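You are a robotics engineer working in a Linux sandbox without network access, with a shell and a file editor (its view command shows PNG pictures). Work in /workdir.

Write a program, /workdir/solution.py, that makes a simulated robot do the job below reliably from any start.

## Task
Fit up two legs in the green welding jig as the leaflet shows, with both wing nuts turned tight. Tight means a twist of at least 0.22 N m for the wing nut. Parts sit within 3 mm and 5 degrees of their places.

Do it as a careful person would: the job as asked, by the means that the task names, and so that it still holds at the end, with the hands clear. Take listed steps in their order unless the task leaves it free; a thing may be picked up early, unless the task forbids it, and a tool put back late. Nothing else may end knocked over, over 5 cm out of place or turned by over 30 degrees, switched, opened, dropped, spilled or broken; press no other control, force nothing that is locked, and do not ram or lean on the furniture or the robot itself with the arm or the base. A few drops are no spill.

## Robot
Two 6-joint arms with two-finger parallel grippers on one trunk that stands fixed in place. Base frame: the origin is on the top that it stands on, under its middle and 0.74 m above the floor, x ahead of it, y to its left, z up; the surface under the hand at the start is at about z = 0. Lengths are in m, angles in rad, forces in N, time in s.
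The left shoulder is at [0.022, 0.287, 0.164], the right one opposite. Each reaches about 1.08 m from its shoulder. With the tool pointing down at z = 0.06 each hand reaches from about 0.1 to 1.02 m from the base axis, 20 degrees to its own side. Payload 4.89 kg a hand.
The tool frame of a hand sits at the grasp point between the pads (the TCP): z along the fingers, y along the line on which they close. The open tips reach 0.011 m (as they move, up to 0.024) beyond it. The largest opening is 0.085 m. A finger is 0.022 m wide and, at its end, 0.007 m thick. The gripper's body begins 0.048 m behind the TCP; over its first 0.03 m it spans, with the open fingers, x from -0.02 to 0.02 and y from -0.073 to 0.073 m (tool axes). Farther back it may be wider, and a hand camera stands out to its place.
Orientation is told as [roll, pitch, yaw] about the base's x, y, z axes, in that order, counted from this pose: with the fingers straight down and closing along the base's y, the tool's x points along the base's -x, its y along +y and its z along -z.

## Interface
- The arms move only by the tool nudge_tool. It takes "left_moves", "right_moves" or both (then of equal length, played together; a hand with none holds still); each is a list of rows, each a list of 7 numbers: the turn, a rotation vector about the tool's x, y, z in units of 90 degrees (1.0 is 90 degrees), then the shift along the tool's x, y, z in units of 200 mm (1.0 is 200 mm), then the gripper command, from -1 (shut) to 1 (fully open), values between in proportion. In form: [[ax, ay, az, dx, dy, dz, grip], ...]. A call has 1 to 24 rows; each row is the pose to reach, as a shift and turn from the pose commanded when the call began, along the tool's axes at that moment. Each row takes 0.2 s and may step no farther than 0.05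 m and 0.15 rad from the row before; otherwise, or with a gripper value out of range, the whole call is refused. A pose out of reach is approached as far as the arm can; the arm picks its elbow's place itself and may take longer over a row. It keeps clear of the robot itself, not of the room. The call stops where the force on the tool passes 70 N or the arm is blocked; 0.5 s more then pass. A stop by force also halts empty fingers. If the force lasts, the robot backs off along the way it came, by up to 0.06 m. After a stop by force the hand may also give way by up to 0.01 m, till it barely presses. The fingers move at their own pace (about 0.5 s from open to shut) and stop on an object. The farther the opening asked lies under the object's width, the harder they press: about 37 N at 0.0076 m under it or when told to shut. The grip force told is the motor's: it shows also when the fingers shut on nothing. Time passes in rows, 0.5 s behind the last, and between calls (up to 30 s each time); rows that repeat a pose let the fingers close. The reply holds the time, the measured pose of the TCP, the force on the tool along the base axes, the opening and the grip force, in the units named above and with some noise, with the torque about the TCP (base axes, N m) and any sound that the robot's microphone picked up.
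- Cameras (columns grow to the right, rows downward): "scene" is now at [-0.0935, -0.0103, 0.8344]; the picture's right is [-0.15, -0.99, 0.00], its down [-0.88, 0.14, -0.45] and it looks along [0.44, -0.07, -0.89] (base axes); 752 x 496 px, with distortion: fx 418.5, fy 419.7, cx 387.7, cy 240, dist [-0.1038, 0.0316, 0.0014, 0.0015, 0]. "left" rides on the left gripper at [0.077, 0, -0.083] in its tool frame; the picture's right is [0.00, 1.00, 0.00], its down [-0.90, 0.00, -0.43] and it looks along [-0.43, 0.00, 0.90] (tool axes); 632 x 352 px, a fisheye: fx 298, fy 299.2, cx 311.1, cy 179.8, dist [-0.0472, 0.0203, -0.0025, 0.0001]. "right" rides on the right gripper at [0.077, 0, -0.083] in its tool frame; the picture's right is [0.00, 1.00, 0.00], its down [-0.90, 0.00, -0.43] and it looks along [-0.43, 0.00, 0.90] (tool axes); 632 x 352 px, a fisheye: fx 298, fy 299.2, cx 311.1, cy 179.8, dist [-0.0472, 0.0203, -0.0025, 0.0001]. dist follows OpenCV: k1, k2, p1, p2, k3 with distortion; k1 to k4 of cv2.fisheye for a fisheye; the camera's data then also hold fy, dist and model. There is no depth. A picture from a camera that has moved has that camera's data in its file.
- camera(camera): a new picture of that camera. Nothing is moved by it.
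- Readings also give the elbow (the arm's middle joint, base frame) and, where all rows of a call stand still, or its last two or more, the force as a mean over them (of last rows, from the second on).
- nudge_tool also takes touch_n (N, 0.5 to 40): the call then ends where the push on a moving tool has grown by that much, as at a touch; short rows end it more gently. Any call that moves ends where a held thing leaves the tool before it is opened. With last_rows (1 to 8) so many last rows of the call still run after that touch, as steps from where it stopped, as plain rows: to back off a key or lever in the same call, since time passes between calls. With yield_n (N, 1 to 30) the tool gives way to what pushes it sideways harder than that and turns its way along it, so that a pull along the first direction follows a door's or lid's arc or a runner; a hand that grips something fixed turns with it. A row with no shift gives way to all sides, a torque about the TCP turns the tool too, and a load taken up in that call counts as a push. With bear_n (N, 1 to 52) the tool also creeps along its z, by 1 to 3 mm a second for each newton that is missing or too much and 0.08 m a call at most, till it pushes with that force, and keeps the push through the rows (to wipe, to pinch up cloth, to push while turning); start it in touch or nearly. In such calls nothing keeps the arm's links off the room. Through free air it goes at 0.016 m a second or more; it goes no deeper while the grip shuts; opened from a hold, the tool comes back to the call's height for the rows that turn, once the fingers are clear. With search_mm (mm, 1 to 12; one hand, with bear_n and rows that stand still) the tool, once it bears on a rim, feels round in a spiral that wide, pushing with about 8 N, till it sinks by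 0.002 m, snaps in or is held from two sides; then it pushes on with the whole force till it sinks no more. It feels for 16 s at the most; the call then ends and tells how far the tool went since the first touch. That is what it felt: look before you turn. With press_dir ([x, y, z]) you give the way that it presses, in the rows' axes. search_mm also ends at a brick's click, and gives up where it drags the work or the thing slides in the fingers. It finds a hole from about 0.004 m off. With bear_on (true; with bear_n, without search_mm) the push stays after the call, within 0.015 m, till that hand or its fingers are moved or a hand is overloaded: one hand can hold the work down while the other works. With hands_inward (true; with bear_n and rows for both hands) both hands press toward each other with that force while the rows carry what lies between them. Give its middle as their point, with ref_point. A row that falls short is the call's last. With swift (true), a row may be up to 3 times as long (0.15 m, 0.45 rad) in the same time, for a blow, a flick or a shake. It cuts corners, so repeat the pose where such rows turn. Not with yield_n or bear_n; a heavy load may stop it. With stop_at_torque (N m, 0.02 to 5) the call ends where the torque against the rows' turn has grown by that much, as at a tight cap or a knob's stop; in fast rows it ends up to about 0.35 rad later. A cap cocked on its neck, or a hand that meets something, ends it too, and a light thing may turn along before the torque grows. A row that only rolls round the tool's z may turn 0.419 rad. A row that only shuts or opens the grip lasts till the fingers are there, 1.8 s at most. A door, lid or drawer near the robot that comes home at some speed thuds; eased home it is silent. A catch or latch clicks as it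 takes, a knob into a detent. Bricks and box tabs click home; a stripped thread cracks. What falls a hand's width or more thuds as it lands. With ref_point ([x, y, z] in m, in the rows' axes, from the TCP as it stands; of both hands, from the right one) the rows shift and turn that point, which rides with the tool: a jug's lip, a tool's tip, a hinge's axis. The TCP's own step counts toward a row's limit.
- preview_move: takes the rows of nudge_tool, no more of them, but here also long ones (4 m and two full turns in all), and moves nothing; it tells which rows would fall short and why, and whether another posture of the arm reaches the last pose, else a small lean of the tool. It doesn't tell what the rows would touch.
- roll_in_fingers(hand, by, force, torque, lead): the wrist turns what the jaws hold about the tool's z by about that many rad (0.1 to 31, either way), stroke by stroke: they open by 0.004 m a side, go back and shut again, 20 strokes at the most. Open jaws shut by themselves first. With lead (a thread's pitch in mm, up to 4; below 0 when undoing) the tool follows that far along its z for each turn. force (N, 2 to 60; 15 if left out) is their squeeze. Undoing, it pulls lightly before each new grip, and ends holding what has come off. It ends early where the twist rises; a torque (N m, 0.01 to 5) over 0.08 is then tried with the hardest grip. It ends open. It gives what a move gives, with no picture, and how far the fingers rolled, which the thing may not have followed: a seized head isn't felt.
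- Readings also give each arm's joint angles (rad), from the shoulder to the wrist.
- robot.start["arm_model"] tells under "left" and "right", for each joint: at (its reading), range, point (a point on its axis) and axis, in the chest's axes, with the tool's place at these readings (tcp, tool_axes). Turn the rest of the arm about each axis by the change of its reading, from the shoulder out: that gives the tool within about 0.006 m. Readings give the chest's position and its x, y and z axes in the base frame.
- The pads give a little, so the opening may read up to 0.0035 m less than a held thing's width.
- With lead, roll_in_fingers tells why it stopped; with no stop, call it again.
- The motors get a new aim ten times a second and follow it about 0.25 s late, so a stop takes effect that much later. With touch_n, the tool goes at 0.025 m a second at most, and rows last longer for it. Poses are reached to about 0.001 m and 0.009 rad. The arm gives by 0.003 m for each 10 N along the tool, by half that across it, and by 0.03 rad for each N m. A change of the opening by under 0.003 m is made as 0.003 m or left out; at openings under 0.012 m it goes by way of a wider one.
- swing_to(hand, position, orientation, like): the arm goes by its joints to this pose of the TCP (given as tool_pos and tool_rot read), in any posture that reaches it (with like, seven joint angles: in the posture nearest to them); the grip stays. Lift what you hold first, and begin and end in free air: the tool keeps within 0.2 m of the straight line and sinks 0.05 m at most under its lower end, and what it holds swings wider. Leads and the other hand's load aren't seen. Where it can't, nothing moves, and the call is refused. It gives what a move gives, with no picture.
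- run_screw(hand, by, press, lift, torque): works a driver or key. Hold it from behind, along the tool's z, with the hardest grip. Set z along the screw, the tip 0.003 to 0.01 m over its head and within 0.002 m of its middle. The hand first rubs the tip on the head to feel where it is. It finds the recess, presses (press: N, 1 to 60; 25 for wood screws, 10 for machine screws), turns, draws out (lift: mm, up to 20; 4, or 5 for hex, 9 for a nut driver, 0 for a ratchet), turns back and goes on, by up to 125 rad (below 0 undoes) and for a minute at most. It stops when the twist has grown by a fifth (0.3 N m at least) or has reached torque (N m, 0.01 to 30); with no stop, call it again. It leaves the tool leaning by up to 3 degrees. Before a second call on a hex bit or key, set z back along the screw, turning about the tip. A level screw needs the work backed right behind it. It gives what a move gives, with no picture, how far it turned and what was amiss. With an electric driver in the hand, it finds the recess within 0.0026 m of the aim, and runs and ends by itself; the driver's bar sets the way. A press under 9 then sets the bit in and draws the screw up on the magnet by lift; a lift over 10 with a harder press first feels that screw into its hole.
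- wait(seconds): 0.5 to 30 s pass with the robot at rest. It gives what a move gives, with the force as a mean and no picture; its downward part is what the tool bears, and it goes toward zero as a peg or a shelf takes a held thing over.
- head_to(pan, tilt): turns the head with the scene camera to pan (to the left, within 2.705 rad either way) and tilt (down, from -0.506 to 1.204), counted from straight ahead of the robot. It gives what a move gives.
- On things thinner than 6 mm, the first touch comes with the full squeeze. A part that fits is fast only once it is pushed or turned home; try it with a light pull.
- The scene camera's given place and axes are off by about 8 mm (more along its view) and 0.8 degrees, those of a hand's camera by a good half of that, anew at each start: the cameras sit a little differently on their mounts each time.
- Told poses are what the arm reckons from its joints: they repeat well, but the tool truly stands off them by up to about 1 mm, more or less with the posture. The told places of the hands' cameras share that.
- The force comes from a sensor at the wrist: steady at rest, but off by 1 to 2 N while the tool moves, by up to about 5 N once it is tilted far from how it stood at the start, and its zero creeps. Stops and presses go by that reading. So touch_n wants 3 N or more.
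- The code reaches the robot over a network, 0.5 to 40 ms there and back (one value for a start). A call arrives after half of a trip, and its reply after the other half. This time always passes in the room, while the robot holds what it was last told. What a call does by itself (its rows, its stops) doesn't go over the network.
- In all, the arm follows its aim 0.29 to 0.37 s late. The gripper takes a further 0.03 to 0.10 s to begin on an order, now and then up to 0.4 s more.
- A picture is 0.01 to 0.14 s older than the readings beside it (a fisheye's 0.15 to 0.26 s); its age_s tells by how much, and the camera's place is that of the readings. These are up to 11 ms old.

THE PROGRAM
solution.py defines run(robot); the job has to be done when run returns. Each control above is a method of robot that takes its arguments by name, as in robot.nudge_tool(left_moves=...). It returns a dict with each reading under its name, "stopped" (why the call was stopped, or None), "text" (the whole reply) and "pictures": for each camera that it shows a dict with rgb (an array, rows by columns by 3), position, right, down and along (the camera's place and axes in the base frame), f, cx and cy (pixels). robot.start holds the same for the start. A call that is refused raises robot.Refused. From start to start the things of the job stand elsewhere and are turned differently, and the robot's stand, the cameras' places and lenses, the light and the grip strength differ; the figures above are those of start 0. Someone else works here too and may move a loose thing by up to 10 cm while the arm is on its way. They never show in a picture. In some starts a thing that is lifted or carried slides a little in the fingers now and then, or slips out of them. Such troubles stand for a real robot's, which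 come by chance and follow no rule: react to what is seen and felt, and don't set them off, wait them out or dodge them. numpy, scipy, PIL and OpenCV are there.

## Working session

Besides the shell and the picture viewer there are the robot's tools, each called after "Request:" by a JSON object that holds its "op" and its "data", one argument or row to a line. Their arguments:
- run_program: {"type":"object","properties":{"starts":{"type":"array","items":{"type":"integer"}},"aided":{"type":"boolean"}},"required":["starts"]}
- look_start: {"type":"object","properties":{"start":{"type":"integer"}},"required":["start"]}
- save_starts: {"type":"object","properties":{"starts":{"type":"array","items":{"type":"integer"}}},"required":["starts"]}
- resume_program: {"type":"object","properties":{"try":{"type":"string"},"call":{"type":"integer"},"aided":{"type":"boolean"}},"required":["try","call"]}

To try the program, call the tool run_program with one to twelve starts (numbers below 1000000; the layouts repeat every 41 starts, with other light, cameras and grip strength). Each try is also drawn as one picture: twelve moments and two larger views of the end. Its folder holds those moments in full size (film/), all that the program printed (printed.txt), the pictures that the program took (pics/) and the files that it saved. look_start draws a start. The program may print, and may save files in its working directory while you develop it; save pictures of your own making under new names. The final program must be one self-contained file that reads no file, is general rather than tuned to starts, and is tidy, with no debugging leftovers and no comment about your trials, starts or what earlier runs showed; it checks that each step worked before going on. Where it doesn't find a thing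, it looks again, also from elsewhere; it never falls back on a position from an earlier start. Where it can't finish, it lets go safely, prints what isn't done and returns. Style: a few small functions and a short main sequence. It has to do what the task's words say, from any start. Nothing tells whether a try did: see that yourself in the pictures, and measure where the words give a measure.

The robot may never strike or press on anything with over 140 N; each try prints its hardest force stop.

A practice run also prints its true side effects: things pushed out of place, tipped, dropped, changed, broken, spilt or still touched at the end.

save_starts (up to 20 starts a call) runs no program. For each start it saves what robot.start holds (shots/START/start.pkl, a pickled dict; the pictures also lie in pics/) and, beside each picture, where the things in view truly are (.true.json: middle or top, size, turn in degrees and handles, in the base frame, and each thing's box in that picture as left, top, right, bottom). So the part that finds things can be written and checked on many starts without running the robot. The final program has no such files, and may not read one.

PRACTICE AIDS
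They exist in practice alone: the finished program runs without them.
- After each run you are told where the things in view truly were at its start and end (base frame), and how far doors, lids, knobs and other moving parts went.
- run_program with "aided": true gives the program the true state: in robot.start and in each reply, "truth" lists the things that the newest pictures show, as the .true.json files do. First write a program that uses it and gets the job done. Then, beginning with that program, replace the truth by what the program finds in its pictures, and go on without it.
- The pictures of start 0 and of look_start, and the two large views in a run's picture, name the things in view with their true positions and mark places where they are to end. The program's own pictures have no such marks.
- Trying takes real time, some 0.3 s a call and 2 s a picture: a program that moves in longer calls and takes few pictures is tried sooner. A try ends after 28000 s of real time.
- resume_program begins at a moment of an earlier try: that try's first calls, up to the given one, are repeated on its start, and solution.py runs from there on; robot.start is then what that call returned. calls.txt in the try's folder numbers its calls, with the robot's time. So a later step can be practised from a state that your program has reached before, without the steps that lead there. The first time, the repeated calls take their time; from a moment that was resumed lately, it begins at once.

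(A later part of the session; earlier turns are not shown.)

```bash
cd /workdir && sed -n 1,620p solution.py
```

```text
"""Fit up two legs in the welding jig: plates, short bars, bridges, wing nuts, long bars.

The hand cameras find the jig and the parts by laying outlines on the edges in their pictures. For each part, a grasp
is chosen that has room both at the part and in the jig; where there is none, the part makes a stop on the table.
It is lowered in by feel and then looked at. What has slipped or been moved is searched for and taken again.
"""
import contextlib
import functools
import itertools
from dataclasses import dataclass, replace

import cv2
import numpy as np
from numpy import pi
from numpy.linalg import inv, norm
from scipy.ndimage import map_coordinates
from scipy.optimize import least_squares
from scipy.spatial.distance import cdist
from scipy.spatial.transform import Rotation

MM = 0.001


class Trouble(Exception):
    """A step did not work out."""


# ---------------------------------------------------------------- poses (4 x 4 matrices)

def pose(x=0.0, y=0.0, z=0.0, rx=0.0, ry=0.0, rz=0.0):
    """A shift, and a turn given as a rotation vector."""
    T = np.eye(4)
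    T[:3, :3], T[:3, 3] = Rotation.from_rotvec([rx, ry, rz]).as_matrix(), (x, y, z)
    return T


def vector(T):
    """The six numbers that pose() would make T from."""
    return np.r_[T[:3, 3], Rotation.from_matrix(T[:3, :3]).as_rotvec()]


def apply(T, points):
    return np.asarray(points) @ T[:3, :3].T + T[:3, 3]


def heading(T):
    """Which way the frame's y axis points, as a turn about the vertical."""
    return np.arctan2(-T[0, 1], T[1, 1])


def apart(A, B):
    return norm(A[:2, 3] - B[:2, 3])


def raised(T, height):
    return pose(z=height) @ T


DOWN = pose(ry=pi)


# ---------------------------------------------------------------- pictures

GREY, GREEN, RED, WARM, ANY = range(5)
ANY_MIX = np.array([1, 0.4, 0.5], np.float32)


class View:
    """A picture with its camera. `error` is how the camera truly sits on its mount; `balls` hide what is behind."""

    def __init__(self, picture, error=np.eye(4), balls=np.zeros((0, 4))):
        self.told = pose(*picture["position"])
        axes = np.transpose([picture["right"], picture["down"], picture["along"]])
        self.told[:3, :3] = Rotation.from_matrix(axes).as_matrix()
        self.pose, self.lens = self.told @ error, picture
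        r, g, b = cv2.split(cv2.GaussianBlur(picture["rgb"].astype(np.float32), (0, 0), 0.7))
        light = cv2.GaussianBlur((r + g + b) / 3, (0, 0), 20) + 20
        self.layers = np.array([(r + g + b) / 3, 2 * g - r - b, r - g, r - b]) / light
        self.clear = np.ones(r.shape, np.uint8)
        if picture["model"] == "fisheye":
            self.clear = cv2.circle(self.clear * 0, (round(picture["cx"]), round(picture["cy"])), 305, 1, -1)
        centres = apply(inv(self.pose), balls[:, :3])
        for spot, size in zip(self.pixels(centres), picture["f"] * balls[:, 3] / norm(centres, axis=1)):
            cv2.circle(self.clear, (round(spot[0]), round(spot[1])), round(size) + 3, 0, -1)
        self.clear[:3] = self.clear[-3:] = self.clear[:, :3] = self.clear[:, -3:] = 0

    def pixels(self, points):
        """Columns and rows of points that are given in the camera's frame."""
        x, y, z = np.moveaxis(points, -1, 0)
        k = self.lens["dist"]
        if self.lens["model"] == "fisheye":
            r = np.hypot(x, y) + 1e-9
            angle = np.minimum(np.arctan2(r, z), 1.4)
            scale = angle * np.polyval([*k[3::-1], 1], angle ** 2) / r
            u, v = x * scale, y * scale
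        else:
            x, y = x / z, y / z
            r2 = x * x + y * y
            scale = np.polyval([k[4], k[1], k[0], 1], r2)
            u = x * scale + 2 * k[2] * x * y + k[3] * (r2 + 2 * x * x)
            v = y * scale + 2 * k[3] * x * y + k[2] * (r2 + 2 * y * y)
        return np.stack([u * self.lens["f"] + self.lens["cx"], v * self.lens["fy"] + self.lens["cy"]], -1)

    def shows(self, pixels):
        column, row = np.moveaxis(np.clip(pixels, 0, np.array(self.clear.shape[::-1]) - 1).astype(int), -1, 0)
        return self.clear[row, column] > 0

    def colours(self, points):
        """The layers at those of the points that are in sight."""
        spots = self.pixels(apply(inv(self.pose), points))
        column, row = spots[self.shows(spots)].round().astype(int).T
        return self.layers[:, row, column]

    def slopes(self, layer, xs, ys, height):
        """The edges of a layer as seen from above, for things at this height, and how well each spot is seen."""
        x, y = np.meshgrid(xs, ys, indexing="ij")
        points = apply(inv(self.pose), np.stack([x, y, np.full_like(x, height)], -1))
        pixels = self.pixels(points).astype(np.float32)
        flats = [cv2.remap(image, pixels, None, cv2.INTER_LINEAR)
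                 for image in (self.layers[:3] * ANY_MIX[:, None, None] if layer == ANY else self.layers[[layer]])]
        slope = np.array([cv2.Sobel(flat, -1, 0, 1) + 1j * cv2.Sobel(flat, -1, 1, 0) for flat in flats]) / 8
        slope = (slope ** 2).sum(0) if layer == ANY else slope[0]
        steep = (self.pose[2, 3] - height) / norm(points, axis=-1)
        return (slope / (abs(slope) + (0.001 if layer == ANY else 0.03)),
                cv2.erode(self.shows(pixels).astype(np.uint8), None) * steep ** 6)


def outline(corners, layer, facing=0, spacing=3.0, sign=1, closed=True):
    """Edge points along a flat polygon (mm), as rows: point, way along, way out, layer, sign, facing.

    The layer is higher inside the polygon (lower with sign -1); with ANY, all changes of colour count.
    With facing -1 a point counts only from a camera on the inner side of its edge.
    """
    corners, rows = np.array(corners, float), []
    normal = np.cross(corners, np.roll(corners, -1, 0)).sum(0)
    for a, b in list(zip(corners, np.roll(corners, -1, 0)))[:None if closed else -1]:
        along, count = (b - a) / norm(b - a), max(1, round(norm(b - a) / spacing) - 1)
        out = np.cross(along, normal / norm(normal))
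        rows += [[*(a + (b - a) * (k + 1) / (count + 1)) * MM, *along, *out, layer, sign, facing] for k in range(count)]
    return np.array(rows)


def rectangle(x0, x1, y0, y1, z):
    return [(x0, y0, z), (x1, y0, z), (x1, y1, z), (x0, y1, z)]


def circle(radius, z, count):
    return [(radius * np.cos(a), radius * np.sin(a), z) for a in np.arange(count) * 2 * pi / count]


def moved(T, edges):
    return np.c_[apply(T, edges[:, :3]), edges[:, 3:6] @ T[:3, :3].T, edges[:, 6:9] @ T[:3, :3].T, edges[:, 9:]]


def nearby_edges(view, edges, reach):
    """For model edges in the camera's frame: where the picture's edges lie, their normals and strengths."""
    points = edges[:, :3]
    at = view.pixels(points)
    along = view.pixels(points + edges[:, 3:6] * 1e-4) - at
    along /= norm(along, axis=1, keepdims=True) + 1e-12
    out = along[:, ::-1] * (1, -1)
    out *= np.sign(((view.pixels(points + edges[:, 6:9] * 1e-4) - at) * out).sum(1))[:, None]
    steps = np.arange(-reach - 1, reach + 1.1, 0.25)
    spots = at[:, None, None] + along[:, None, None] * [[[-1]], [[0]], [[1]]] + out[:, None, None] * steps[:, None]
    profiles = np.array([map_coordinates(layer, [spots[..., 1], spots[..., 0]], order=1).mean(1)
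                         for layer in view.layers])
    drops = profiles[..., :-6] - profiles[..., 6:]
    drops = np.array([*drops * edges[:, 10:11], norm(drops[:3] * ANY_MIX[:, None, None], axis=0)])
    drop = drops[edges[:, 9].astype(int), np.arange(len(edges))]
    best = (drop * (1 - 0.5 * (steps[3:-3] / (reach + 1)) ** 2)).argmax(1)
    strength = drop[np.arange(len(edges)), best] * (best > 0) * (best < drop.shape[1] - 1)
    counts = view.shows(at) & (edges[:, 11] * (points * edges[:, 6:9]).sum(1) <= 0)
    return counts, at + out * steps[best + 3, None], out, np.clip(strength / 0.08 - 0.3, 0, 1) * counts


def fit_edges(views, edges, place, spread, reaches=(6, 3, 2)):
    """Find the numbers n, each within about `spread` of 0, for which place(n, view) lays a model
    on the pictures' edges. Returns them with the share of the model that the pictures bear out."""
    def misses(n, found):
        return [((view.pixels(apply(place(n * spread, view), edges[:, :3])) - at) * out).sum(1) * weight
                for view, (_, at, out, weight) in zip(views, found)]

    def cost(n, found):
        miss = np.concatenate(misses(n, found))
        return np.r_[miss / (1 + (miss / (0.2 * reach)) ** 2) ** 0.4, n]

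    n = np.zeros(len(spread))
    for reach in reaches:
        found = [nearby_edges(view, moved(place(n * spread, view), edges), reach) for view in views]
        n = least_squares(cost, n, args=(found,), max_nfev=12).x
    good = sum((f[3] * (abs(miss) < f[3])).sum() for f, miss in zip(found, misses(n, found)))
    return n * spread, good / max(sum(f[0].sum() for f in found), len(edges) / 3)


def refine(views, edges, T, spread, reaches=(6, 3, 2)):
    """Adjust the pose T of a model to the pictures, by about `spread` along and about its own axes."""
    n, support = fit_edges(views, edges, lambda n, v: inv(v.pose) @ T @ pose(*n), np.array(spread), reaches)
    return T @ pose(*n), support


class Overhead:
    """What several pictures show of an area (x0, x1, y0, y1), as seen from above."""

    def __init__(self, views, area, cell):
        self.views, self.area, self.cell, self.known = views, area, cell, {}

    def slopes(self, layer, height, margin):
        """The slopes that the pictures agree on, over the area and `margin` cells round it."""
        if (layer, height, margin) not in self.known:
            xs, ys = (np.arange(a - margin * self.cell, b + margin * self.cell, self.cell)
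                      for a, b in (self.area[:2], self.area[2:]))
            seen = [view.slopes(layer, xs, ys, height) for view in self.views]
            mean = sum(slope * weight for slope, weight in seen) / (sum(weight for _, weight in seen) + 0.005)
            self.known[layer, height, margin] = np.array([mean.real, mean.imag], np.float32)
        return self.known[layer, height, margin]

    def detect(self, edges, turns):
        """The best matches of a model that is shifted and turned over the area: [(score, pose)]."""
        margin = int(np.hypot(edges[:, 0], edges[:, 1]).max() / self.cell) // 20 * 20 + 21
        slopes = [self.slopes(int(edge[9]), round(edge[2], 3), margin) for edge in edges]
        rows, columns = np.array(slopes[0].shape[1:]) - 2 * margin
        best, angles = np.zeros((2, rows, columns), np.float32)
        for turn in turns:
            turned, score = moved(pose(rz=turn), edges), np.zeros_like(best)
            out = np.exp(1j * np.arctan2(turned[:, 7], turned[:, 6]))
            weights = np.where(edges[:, 9] == ANY, out ** 2, -out * edges[:, 10]) / len(edges)
            corners = margin + np.round(turned[:, :2] / self.cell).astype(int)
            for (i, j), slope, weight in zip(corners, slopes, weights):
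                cv2.scaleAdd(slope[0, i:i + rows, j:j + columns], weight.real, score, score)
                cv2.scaleAdd(slope[1, i:i + rows, j:j + columns], weight.imag, score, score)
            angles[score > best], best = turn, np.maximum(score, best)
        peaks = np.argwhere((best == cv2.dilate(best, np.ones((11, 11)))) & (best > 0.2))
        return [(best[i, j], pose(self.area[0] + i * self.cell, self.area[2] + j * self.cell, rz=angles[i, j]))
                for i, j in sorted(peaks, key=lambda peak: -best[tuple(peak)])[:6]]


# ---------------------------------------------------------------- the arms

JOINT_LOW = np.array([-2.96, -1.65, 0.05, -1.15, 0.3, -3.06])
JOINT_HIGH = np.array([2.96, 1.95, 2.8, 4.76, 2.85, 3.06])
MAX_GAP = 0.0853
EMPTY = np.zeros((0, 4))


def finger_reach(gap):
    """How far the finger tips stand beyond the TCP at this opening."""
    return np.sqrt(0.0575 ** 2 - (gap / 2 - 0.00565) ** 2) - 0.033


def rod(a, b, radius, count):
    """Balls (x, y, z, radius) in a row from a to b."""
    return np.c_[np.linspace(a, b, count), np.full(count, radius)]


def placed(T, balls):
    return np.hstack([apply(T, balls[:, :3]), balls[:, 3:]])


@functools.cache
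def hand_balls(gap):
    """The gripper with its camera, in the tool frame."""
    tip, balls = finger_reach(gap), []
    for side in (1, -1):
        for out, back, wide, radius in ((3.5, 3.5, 7.5, 3.5), (6.5, 13, 5, 6.5), (6.5, 26, 5, 6.5),
                                        (8, 46, 11, 8), (22, 50, 8, 9)):
            y, z = side * (gap / 2 + out * MM), tip - back * MM
            balls.append(rod((-wide * MM, y, z), (wide * MM, y, z), radius * MM, 3))
        balls.append(rod((0, side * (gap / 2 + 0.026), tip - 0.062), (0, side * 0.053, -0.07), 0.018, 2))
    balls += [rod((0, -0.02, -0.07), (0, 0.02, -0.07), 0.025, 2), rod((0, 0, -0.115), (0, 0, -0.2), 0.042, 3),
              rod((-0.042, 0, -0.098), (0.08, 0, -0.096), 0.025, 4)]
    return np.vstack(balls)


@functools.cache
def link_balls():
    """An arm's links. Each ball's middle is a mix of six vectors that posture() works out."""
    base, up, across, elbow, knuckle, wrist = np.eye(6)
    return np.vstack([rod(base - 0.14 * up, base + 0.06 * up, (0.084, 0.092, 0.092, 0.092), 4),
                      rod(base - 0.07 * across, base - 0.145 * across, 0.083, 3),
                      rod(base - 0.138 * across, elbow - 0.138 * across, 0.058, 8), rod(elbow, knuckle, 0.052, 8),
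                      rod(knuckle - 0.134 * across, wrist, 0.05, 2)])


def posture(side, T):
    """Joint angles and link balls of an arm (side 1 is left, -1 right) with its tool at T."""
    base, up, mirror = np.array([0.06, 0.42, 0.164]), np.array([0, 0, 1.0]), np.array([1, side, 1])
    x, y, z, tcp = T[:3].T * mirror
    wrist = tcp - 0.242 * z
    dx, dy, _ = wrist - base
    turn = np.arctan2(dy, dx) + np.arcsin(min(1, 0.134 / np.hypot(dx, dy)))
    ahead, across = np.array([np.cos(turn), np.sin(turn), 0]), np.array([-np.sin(turn), np.cos(turn), 0])
    nod = np.arctan2(-z @ ahead, -z @ up)
    neck = np.cos(nod) * ahead - np.sin(nod) * up
    knuckle = wrist - 0.1 * neck + 0.134 * across
    out, high = (knuckle - base) @ ahead, (knuckle - base) @ up
    bend = np.arccos(min(1, max(-1, (out ** 2 + high ** 2 - 0.425 ** 2 - 0.392 ** 2) / (2 * 0.425 * 0.392))))
    lean = np.arctan2(out, high) - np.arctan2(0.392 * np.sin(bend), 0.425 + 0.392 * np.cos(bend))
    joints = [-turn, lean, bend, lean + bend - nod, np.arccos(-z @ across), np.arctan2(-side * y @ neck, -x @ neck)]
    elbow = base + 0.425 * (np.sin(lean) * ahead + np.cos(lean) * up)
    middles = link_balls()[:, :6] @ [base, up, across, elbow, knuckle, wrist] * mirror
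    return np.array(joints), np.hstack([middles, link_balls()[:, 6:]])


class Arm:
    """One arm: its readings, and straight moves of its tool."""

    def __init__(self, robot, name):
        self.robot, self.name, self.side = robot, name, 1 if name == "left" else -1
        self.opening, self.lens_error, self.jig, self.load = MAX_GAP, np.eye(4), None, EMPTY
< truncated lines 310-317 >
..."xyz", reply[self.name + "_tool_rot"]).as_matrix() @ DOWN[:3, :3]
        self.gap, self.torque = reply[self.name + "_finger_gap"], reply[self.name + "_wrist_torque"]
        self.stopped = reply["stopped"]

    def nudge(self, steps, **options):
        """Play shifts and turns that count from the present aim."""
        grip = float(np.clip(2 * self.opening / MAX_GAP - 1, -1, 1))
        rows = [[*(step[3:] / (pi / 2)), *(step[:3] / 0.2), grip] for step in np.array(steps, float)]
        try:
            self.read(self.robot.nudge_tool(**{self.name + "_moves": rows}, **options))
        except self.robot.Refused as refusal:
            raise Trouble(f"a move was refused ({refusal})") from None
        self.aim = self.tool if self.stopped or "bear_n" in options else self.aim @ pose(*steps[-1])

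    def follow(self, poses, **options):
        """Go through closely spaced poses; True if the last was reached."""
        while poses:
            steps = [vector(inv(self.aim) @ T) for T in poses[:24]]
            count = next((k for k, step in enumerate(steps) if norm(step[3:]) > 2.6), len(steps))
            self.nudge(steps[:count], **options)
            miss, poses = vector(inv(poses[count - 1]) @ self.tool), poses[count:]
            if self.stopped or norm(miss[:3]) > 4 * MM or norm(miss[3:]) > 0.04:
                self.aim = self.tool
                return False
            self.aim = self.aim @ pose(*miss * (0.3 if norm(miss[:3]) < 1.2 * MM else 0.8))
        return True

    def move(self, goal, step=0.03, spin=0.12, **options):
        return self.follow(between(self.aim, goal, step, spin), **options)

    def failures(self, T):
        """How often the way to this pose, or on down from it, was blocked."""
        steps = [vector(inv(T) @ other) for other in self.blocked]
        return sum(norm(step[:3]) < 0.015 and norm(step[3:]) < 0.1 for step in steps)

    def stay(self, rows, **options):
        self.nudge(np.zeros((rows, 6)), **options)

    def grip(self, opening):
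        self.opening = opening
        self.stay(2)

    def look(self):
        """A picture from the hand's camera once the arm is still, with the fingers left out."""
        self.read(self.robot.wait(seconds=0.5))
        fingers = hand_balls(self.gap)
        return View(self.robot.camera(camera=self.name)["pictures"][self.name], self.lens_error,
                    placed(self.tool, fingers[fingers[:, 2] > -0.075]))


def between(A, B, step=0.03, spin=0.12):
    """Poses along the straight line from A to B, without A."""
    way = vector(inv(A) @ B)
    count = int(max(norm(way[:3]) / step, norm(way[3:]) / spin)) + 1
    return [A @ pose(*way * k / count) for k in range(1, count + 1)]


def swing(side, A, B):
    """Poses from A to B that take the wrist round the arm's base and keep the last joint within its range."""
    def polar(T):
        x, y, _ = T[:3, 3] - 0.242 * T[:3, 2] - (0.06, 0.42 * side, 0)
        angle = np.arctan2(y, x)
        return np.array([np.hypot(x, y), angle, T[2, 3], posture(side, T)[0][5], *(pose(rz=-angle) @ T)[:3, 2]])

    a, b, poses = polar(A), polar(B), []
    count = int(max(norm(vector(inv(A) @ B)[:3]) / 0.036, (abs(b - a)[[1, 3]].sum() + norm((b - a)[4:])) / 0.13)) + 1
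    for radius, angle, z, roll, *way in np.linspace(a, b, count + 1)[1:-1]:
        lean = Rotation.align_vectors([way], [(0, 0, -1)])[0].as_rotvec()
        T = pose(0.06, 0.42 * side, rz=angle) @ pose(radius, 0, 0, *lean) @ DOWN @ pose(z=0.242)
        T[2, 3] = z
        poses.append(T @ pose(rz=side * (posture(side, T)[0][5] - roll)))
    return [*poses, B]


# ---------------------------------------------------------------- the jig and its parts (figures in mm)

def box(x0, x1, y0, y1, z0, z1, turn=np.eye(4)):
    """A box as the pose of its middle and its half sizes."""
    low, high = np.array([x0, y0, z0]) * MM, np.array([x1, y1, z1]) * MM
    return turn @ pose(*(low + high) / 2), (high - low) / 2


def block(length, width, height):
    return box(-length / 2, length / 2, -width / 2, width / 2, 0, height)


def face(length, width, z, layer, spacing):
    return outline(rectangle(-length / 2, length / 2, -width / 2, width / 2, z), layer, spacing=spacing)


def spot(x=0, y=0, z=0, degrees=0):
    return pose(x * MM, y * MM, z * MM, rz=np.radians(degrees))


def jig_edges():
    """The green board, and on each side the copper pad and the floors of the two pockets."""
    edges = [outline(rectangle(-77.3, 77.3, -154.8, 154.8, 12), GREEN, -1, 8)]
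    for s in (1, -1):
        edges += [outline(rectangle(-13.5, 24.5, 58 * s, 96 * s, 24), RED, -1, 4),
                  outline(rectangle(-46, -25.2, 31.8 * s, 48.4 * s, 24), RED, 0, 5),
                  outline(rectangle(34.4, 51.1, 107.6 * s, 128.4 * s, 24), RED, 0, 5)]
    return np.vstack(edges)


def jig_boxes():
    """The board, and on each side the post's holder, pockets, pad, stop, stud, ribs and corner bolts."""
    boxes = [block(155, 310, 12)]
    for s in (1, -1):
        boxes += [box(x0, x1, *sorted((y0 * s, y1 * s)), 0, top) for x0, x1, y0, y1, top in (
            (33, 58, 24, 50, 54), (-52, -25, 25, 55, 32), (28, 58, 107, 135, 32), (-14, 25, 58, 96, 24),
            (-29, -15, 97, 111, 30), (1, 10, 72, 82, 57), (22, 52, 30, 61, 29),
            (-68, -54, 131, 146, 18), (54, 68, 131, 146, 18))]
    return boxes


def wing_edges():
    """The two wings of a nut that lies on its side."""
    wing = [(8, 3), (16, 6), (20, 15), (18.6, 21.5), (15.5, 23.3), (12.5, 22), (7.5, 12)]
    return np.vstack([outline([(-1.6, s * r, h) for r, h in wing], GREY, 0, 2, closed=False) for s in (1, -1)])


def nut_end_edges(z, root, tip):
    """The hub's end at height z, and the rims of the wings from root to tip (radius, height)."""
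    hub = outline(circle(8.2, z, 20), GREY)
    wing = [(-1.9, *root), (1.9, *root), (1.9, *tip), (-1.9, *tip)]
    return np.vstack([hub[abs(hub[:, 0]) > 2.5 * MM], outline(circle(4.5, z, 10), GREY, sign=-1),
                      *(outline(np.multiply(wing, (1, s, 1)), GREY, spacing=2) for s in (1, -1))])


def bridge_side_edges():
    """A bridge that lies on its side."""
    half = [(60, 20), (60, 12), (28.5, 12), (28.5, 7), (24, 0), (16, 0), (16, 12)]
    return outline([(s * x, 11, z) for s in (1, -1) for x, z in half[::s]], RED, spacing=4)


def bridge_feet_edges():
    """A bridge that lies on its back."""
    foot, end = [(16, 11), (24, 11), (35, 0), (24, -11), (16, -11)], [(32, 11), (60, 11), (60, -11), (32, -11)]
    return np.vstack([*(outline([(s * x, y, 0) for x, y in foot], ANY) for s in (1, -1)),
                      *(outline([(s * x, y, 12) for x, y in end], RED, spacing=5, closed=False) for s in (1, -1)),
                      outline(circle(4.5, 12, 8), RED, sign=-1)])


@dataclass(eq=False)
class Rest:
    """A way of lying: the pose over a spot on the table, the edges that then show, the equal turns in a full one,
    how unsure a sighting is along and about the thing's own axes, and the lean from which it then falls upright."""
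    pose: np.ndarray
    edges: np.ndarray
    turns: int
    play: tuple = (0.002, 0.002, 0.0001, 0.001, 0.001, 0.15)
    lean: np.ndarray = None

    def perched(self, T=np.eye(4)):
        """The same side up, but raised and tipped by T, on a ground of any colour."""
        edges = self.edges.copy()
        edges[edges[:, 9] == GREY, 9] = ANY
        return Rest(T @ self.pose, edges, self.turns, (0.002, 0.002, 0.002, 0.05, 0.05, 0.05))


@dataclass(eq=False)
class Grip:
    """The point to pinch with y along the closing line, the width there, and how far the tips go beyond it;
    whether it serves in the jig, and how steep the closing line may end."""
    frame: np.ndarray
    width: float
    bite: float
    places: bool = True
    slope: float = 0.3


@dataclass(eq=False)
class Kind:
    """A thing's frame is at the middle of its underside as it stands in the jig. That is its first rest.
    The `askew` rests need something to lean on, or luck."""
    name: str
    count: int
    boxes: list
    rests: list
    grips: tuple = ()
    askew: tuple = ()


@dataclass(eq=False)
class Thing:
    """One thing, and how it is thought to lie."""
    kind: Kind
    rest: Rest
    pose: np.ndarray
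    lost: bool = False
    tight: bool = False

    @property
    def top(self):
        return apply(self.pose, self.rest.edges[:, :3].mean(0))

    @property
    def perched(self):
        return self.rest not in self.kind.rests

    @property
    def side(self):
        """The rest on the table that has the same side up."""
        return max(self.kind.rests, key=lambda rest: rest.pose[2, :3] @ self.pose[2, :3])


UPRIGHT, FLAT = np.eye(4), spot(-60, z=8) @ pose(ry=pi / 2)
JIG = Kind("jig", 1, jig_boxes(), [Rest(UPRIGHT, jig_edges(), 1)])
BENCH = Kind("wall and table edges, as seen from the jig", 1,
             [box(435, 600, -1500, 1500, 0, 1500), box(-600, -420, -900, 900, 0, 10),
              box(-420, 435, 630, 900, 0, 10), box(-420, 435, -900, -630, 0, 10)], [])
LEAFLET = Kind("leaflet", 1, [box(0, 60, -212, 212, 0, 300, pose(ry=0.47)), box(110, 200, -212, 212, 0, 220)],
               [Rest(UPRIGHT, outline([(50, 210, 98), (0, 210, 0), (0, -210, 0), (50, -210, 98)], GREY, 0, 16,
                                      closed=False), 1)])
STAND = Kind("plate stand", 1, [block(150, 60, 8), block(110, 20, 23)], [])
BLOCK = Kind("post block", 1, [block(120, 56, 28)], [Rest(UPRIGHT, face(120, 56, 28, WARM, 6), 2)])
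PLATE = Kind("fixing plate", 2, [block(56, 56, 3)],
             [Rest(spot(z=z), face(56, 56, 3, GREY, 5), 4) for z in (0, 18)],
             tuple(Grip(spot(z=1.5, degrees=turn), 56 * MM, bite * MM, bite == 8)
                   for bite in (8, 2) for turn in (0, 90)))
SHORT_BAR = Kind("short bar", 4, [block(77, 16, 16)], [Rest(UPRIGHT, face(77, 16, 16, GREY, 4), 2)],
                 (*(Grip(spot(x, z=8), 16 * MM, 3.5 * MM, x == 0) for x in (0, 22, -22)),
                  Grip(spot(z=8, degrees=90), 77 * MM, 5 * MM, False)),
                 (Rest(UPRIGHT, face(77, 21.5, 9, GREY, 4), 2),))
BRIDGE = Kind("clamp bridge", 2, [box(-60, 60, -11, 11, 12, 20), block(72, 22, 12)],
              [Rest(UPRIGHT, face(120, 22, 20, RED, 5), 2),
               Rest(spot(y=10, z=11) @ pose(rx=pi / 2), bridge_side_edges(), 1,
                    (0.002, 0.0001, 0.002, 0.001, 0.06, 0.001), spot(y=-11) @ pose(rx=0.54) @ spot(y=11)),
               Rest(spot(z=20) @ pose(rx=pi), bridge_feet_edges(), 2,
                    lean=spot(60) @ pose(ry=1.26) @ spot(-60, z=-12))],
              (*(Grip(spot(x, z=16.5), 22 * MM, 4.5 * MM, x == 0) for x in (0, 22, -22, 42, -42)),
               *(Grip(spot(x, 9, 16) @ pose(rx=pi / 2), 8 * MM, 2.5 * MM, False, 0.9) for x in (0, 45, -45))))
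NUT = Kind("wing nut", 2, [block(17, 17, 12), box(-3, 3, -20, 20, 3, 23.5)],
           [Rest(UPRIGHT, nut_end_edges(11, (12, 22), (19, 22)), 2),
            Rest(spot(-12, z=8.4) @ pose(ry=pi / 2), wing_edges(), 1, (0.0001, 0.002, 0.002, 0.08, 0.005, 0.2))],
           (Grip(spot(z=7, degrees=90), 16.8 * MM, 4 * MM),  # across the hub
            Grip(spot(4, z=15), 40 * MM, 3.2 * MM, False),  # over both wings
            Grip(spot(-6.9, z=5.6) @ pose(rx=pi / 2), 11.2 * MM, 1.6 * MM, False, 0.25),  # along the hub
            *(Grip(spot(0, 16.6 * s, 19.3) @ pose(rx=-0.44 * s), 10 * MM, 5 * MM, False, 0.25)  # across one wing
              for s in (1, -1))),
           (Rest(spot(z=21) @ pose(rx=pi), nut_end_edges(0, (10, 4), (18, 11)), 2),
            Rest(spot(-12, z=8.4) @ pose(ry=pi / 2 + 0.33), wing_edges(), 1)))
LONG_BAR = Kind("long bar", 2, [block(16, 16, 120)],
                [Rest(UPRIGHT, face(15, 15, 120, ANY, 2), 4),
                 Rest(FLAT, moved(inv(FLAT), face(120, 16, 16, GREY, 4)), 2,
                      (0.0001, 0.002, 0.002, 0.03, 0.001, 0.001)),
                 Rest(spot(z=5), face(15, 15, 120, ANY, 2), 4)],
                (*(Grip(spot(z=97, degrees=turn), 16 * MM, 11 * MM) for turn in (0, 90)),
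                 *(Grip(spot(z=z), 16 * MM, 4 * MM, False) for z in (60, 14, 106))),
                (Rest(FLAT, moved(inv(FLAT), face(120, 21.5, 9, GREY, 4)), 2),))

# The leaflet's steps, with each part's place in the jig's frame.
STEPS = [*((PLATE, spot(5.5, 77 * s, 24)) for s in (1, -1)),
         *((SHORT_BAR, place) for s in (1, -1) for place in (spot(-6.7, 40 * s, 24), spot(42.5, 89.2 * s, 24, 90))),
         *((BRIDGE, spot(5.5, 77 * s, 27.7, 45 * s)) for s in (1, -1)),
         *((NUT, spot(5.5, 77 * s, 47.7)) for s in (1, -1)),
         *((LONG_BAR, spot(42.5, 40 * s, 24)) for s in (1, -1))]


# ---------------------------------------------------------------- what is where, and ways through it

MAST = np.vstack([rod((0, 0, 0.02), (0.04, 0, 0.07), 0.058, 2), rod((0, 0, 0.1), (-0.15, 0, 0.75), 0.035, 14)])
OVERVIEWS = [(0.42, 0.3, 0.33, 0), (0.36, 0.3, 0.3, -2.2), (0.3, 0.05, 0.3, -1.57), (0.3, 0, 0.3, 0),
             (0.36, 0.2, 0.3, 1.57), (0.33, 0.15, 0.3, 2.2)]
JIG_VIEWS = [(0, 0.03, 0.18, 1.57), (0, 0, 0.12, 0), (0, -0.03, 0.18, -1.57)]
TABLE, MIDDLE = (0, 0.62, -0.68, 0.68), (0.15, 0.5, -0.3, 0.3)


def ball_gap(a, b):
    return (cdist(a[:, :3], b[:, :3]) - a[:, 3:] - b[:, 3]).min()


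class Room:
    """The things on the table as obstacles: all their boxes, or the first so many of each."""

    def __init__(self, things, count=None):
        boxes = [(inv(thing.pose @ T), half) for thing in things for T, half in thing.kind.boxes[:count]]
        self.frames = np.reshape([frame for frame, _ in boxes], (-1, 4, 4))
        self.halves = np.reshape([half for _, half in boxes], (-1, 3))

    def gap(self, balls):
        local = balls[:, :3] @ self.frames[:, :3, :3].transpose(0, 2, 1) + self.frames[:, None, :3, 3]
        return (norm(np.maximum(abs(local) - self.halves[:, None], 0), axis=2) - balls[:, 3]).min(initial=1)


def clearance(arm, T, gap, room, load=EMPTY, margin=0.0, slack=0.1):
    """The room to spare round an arm with its tool at T, beyond the least that it needs; below 0 it doesn't fit."""
    joints, links = posture(arm.side, T)
    if (joints < JOINT_LOW + slack).any() or (joints > JOINT_HIGH - slack).any():
        return -1
    hand = hand_balls(round(gap, 3))
    hand = placed(T, np.vstack([hand + np.outer(np.clip(-hand[:, 2] * 0.06, 0.0015, 0.006), (0, 0, 0, 1)), load]))
    moving = np.vstack([hand, links[7:] + (0, 0, 0, 0.012)])
    bulky = moving[moving[:, 3] > 0.015]
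    padded = np.maximum(np.vstack([hand, links[-2:]]), (-np.inf, -np.inf, -np.inf, 0.015))
    from_robot = min(ball_gap(moving, arm.fixtures), ball_gap(padded, links[:15]))
    return min(room.gap(moving) - margin, (bulky[:, 2] - bulky[:, 3]).min(), 0.4 * from_robot)


class Cell:
    """The robot and what it knows of the table. Its `doubt` grows with each mishap and makes it vary its choices."""

    def __init__(self, robot):
        self.robot, self.things, self.fitted = robot, [], []
```

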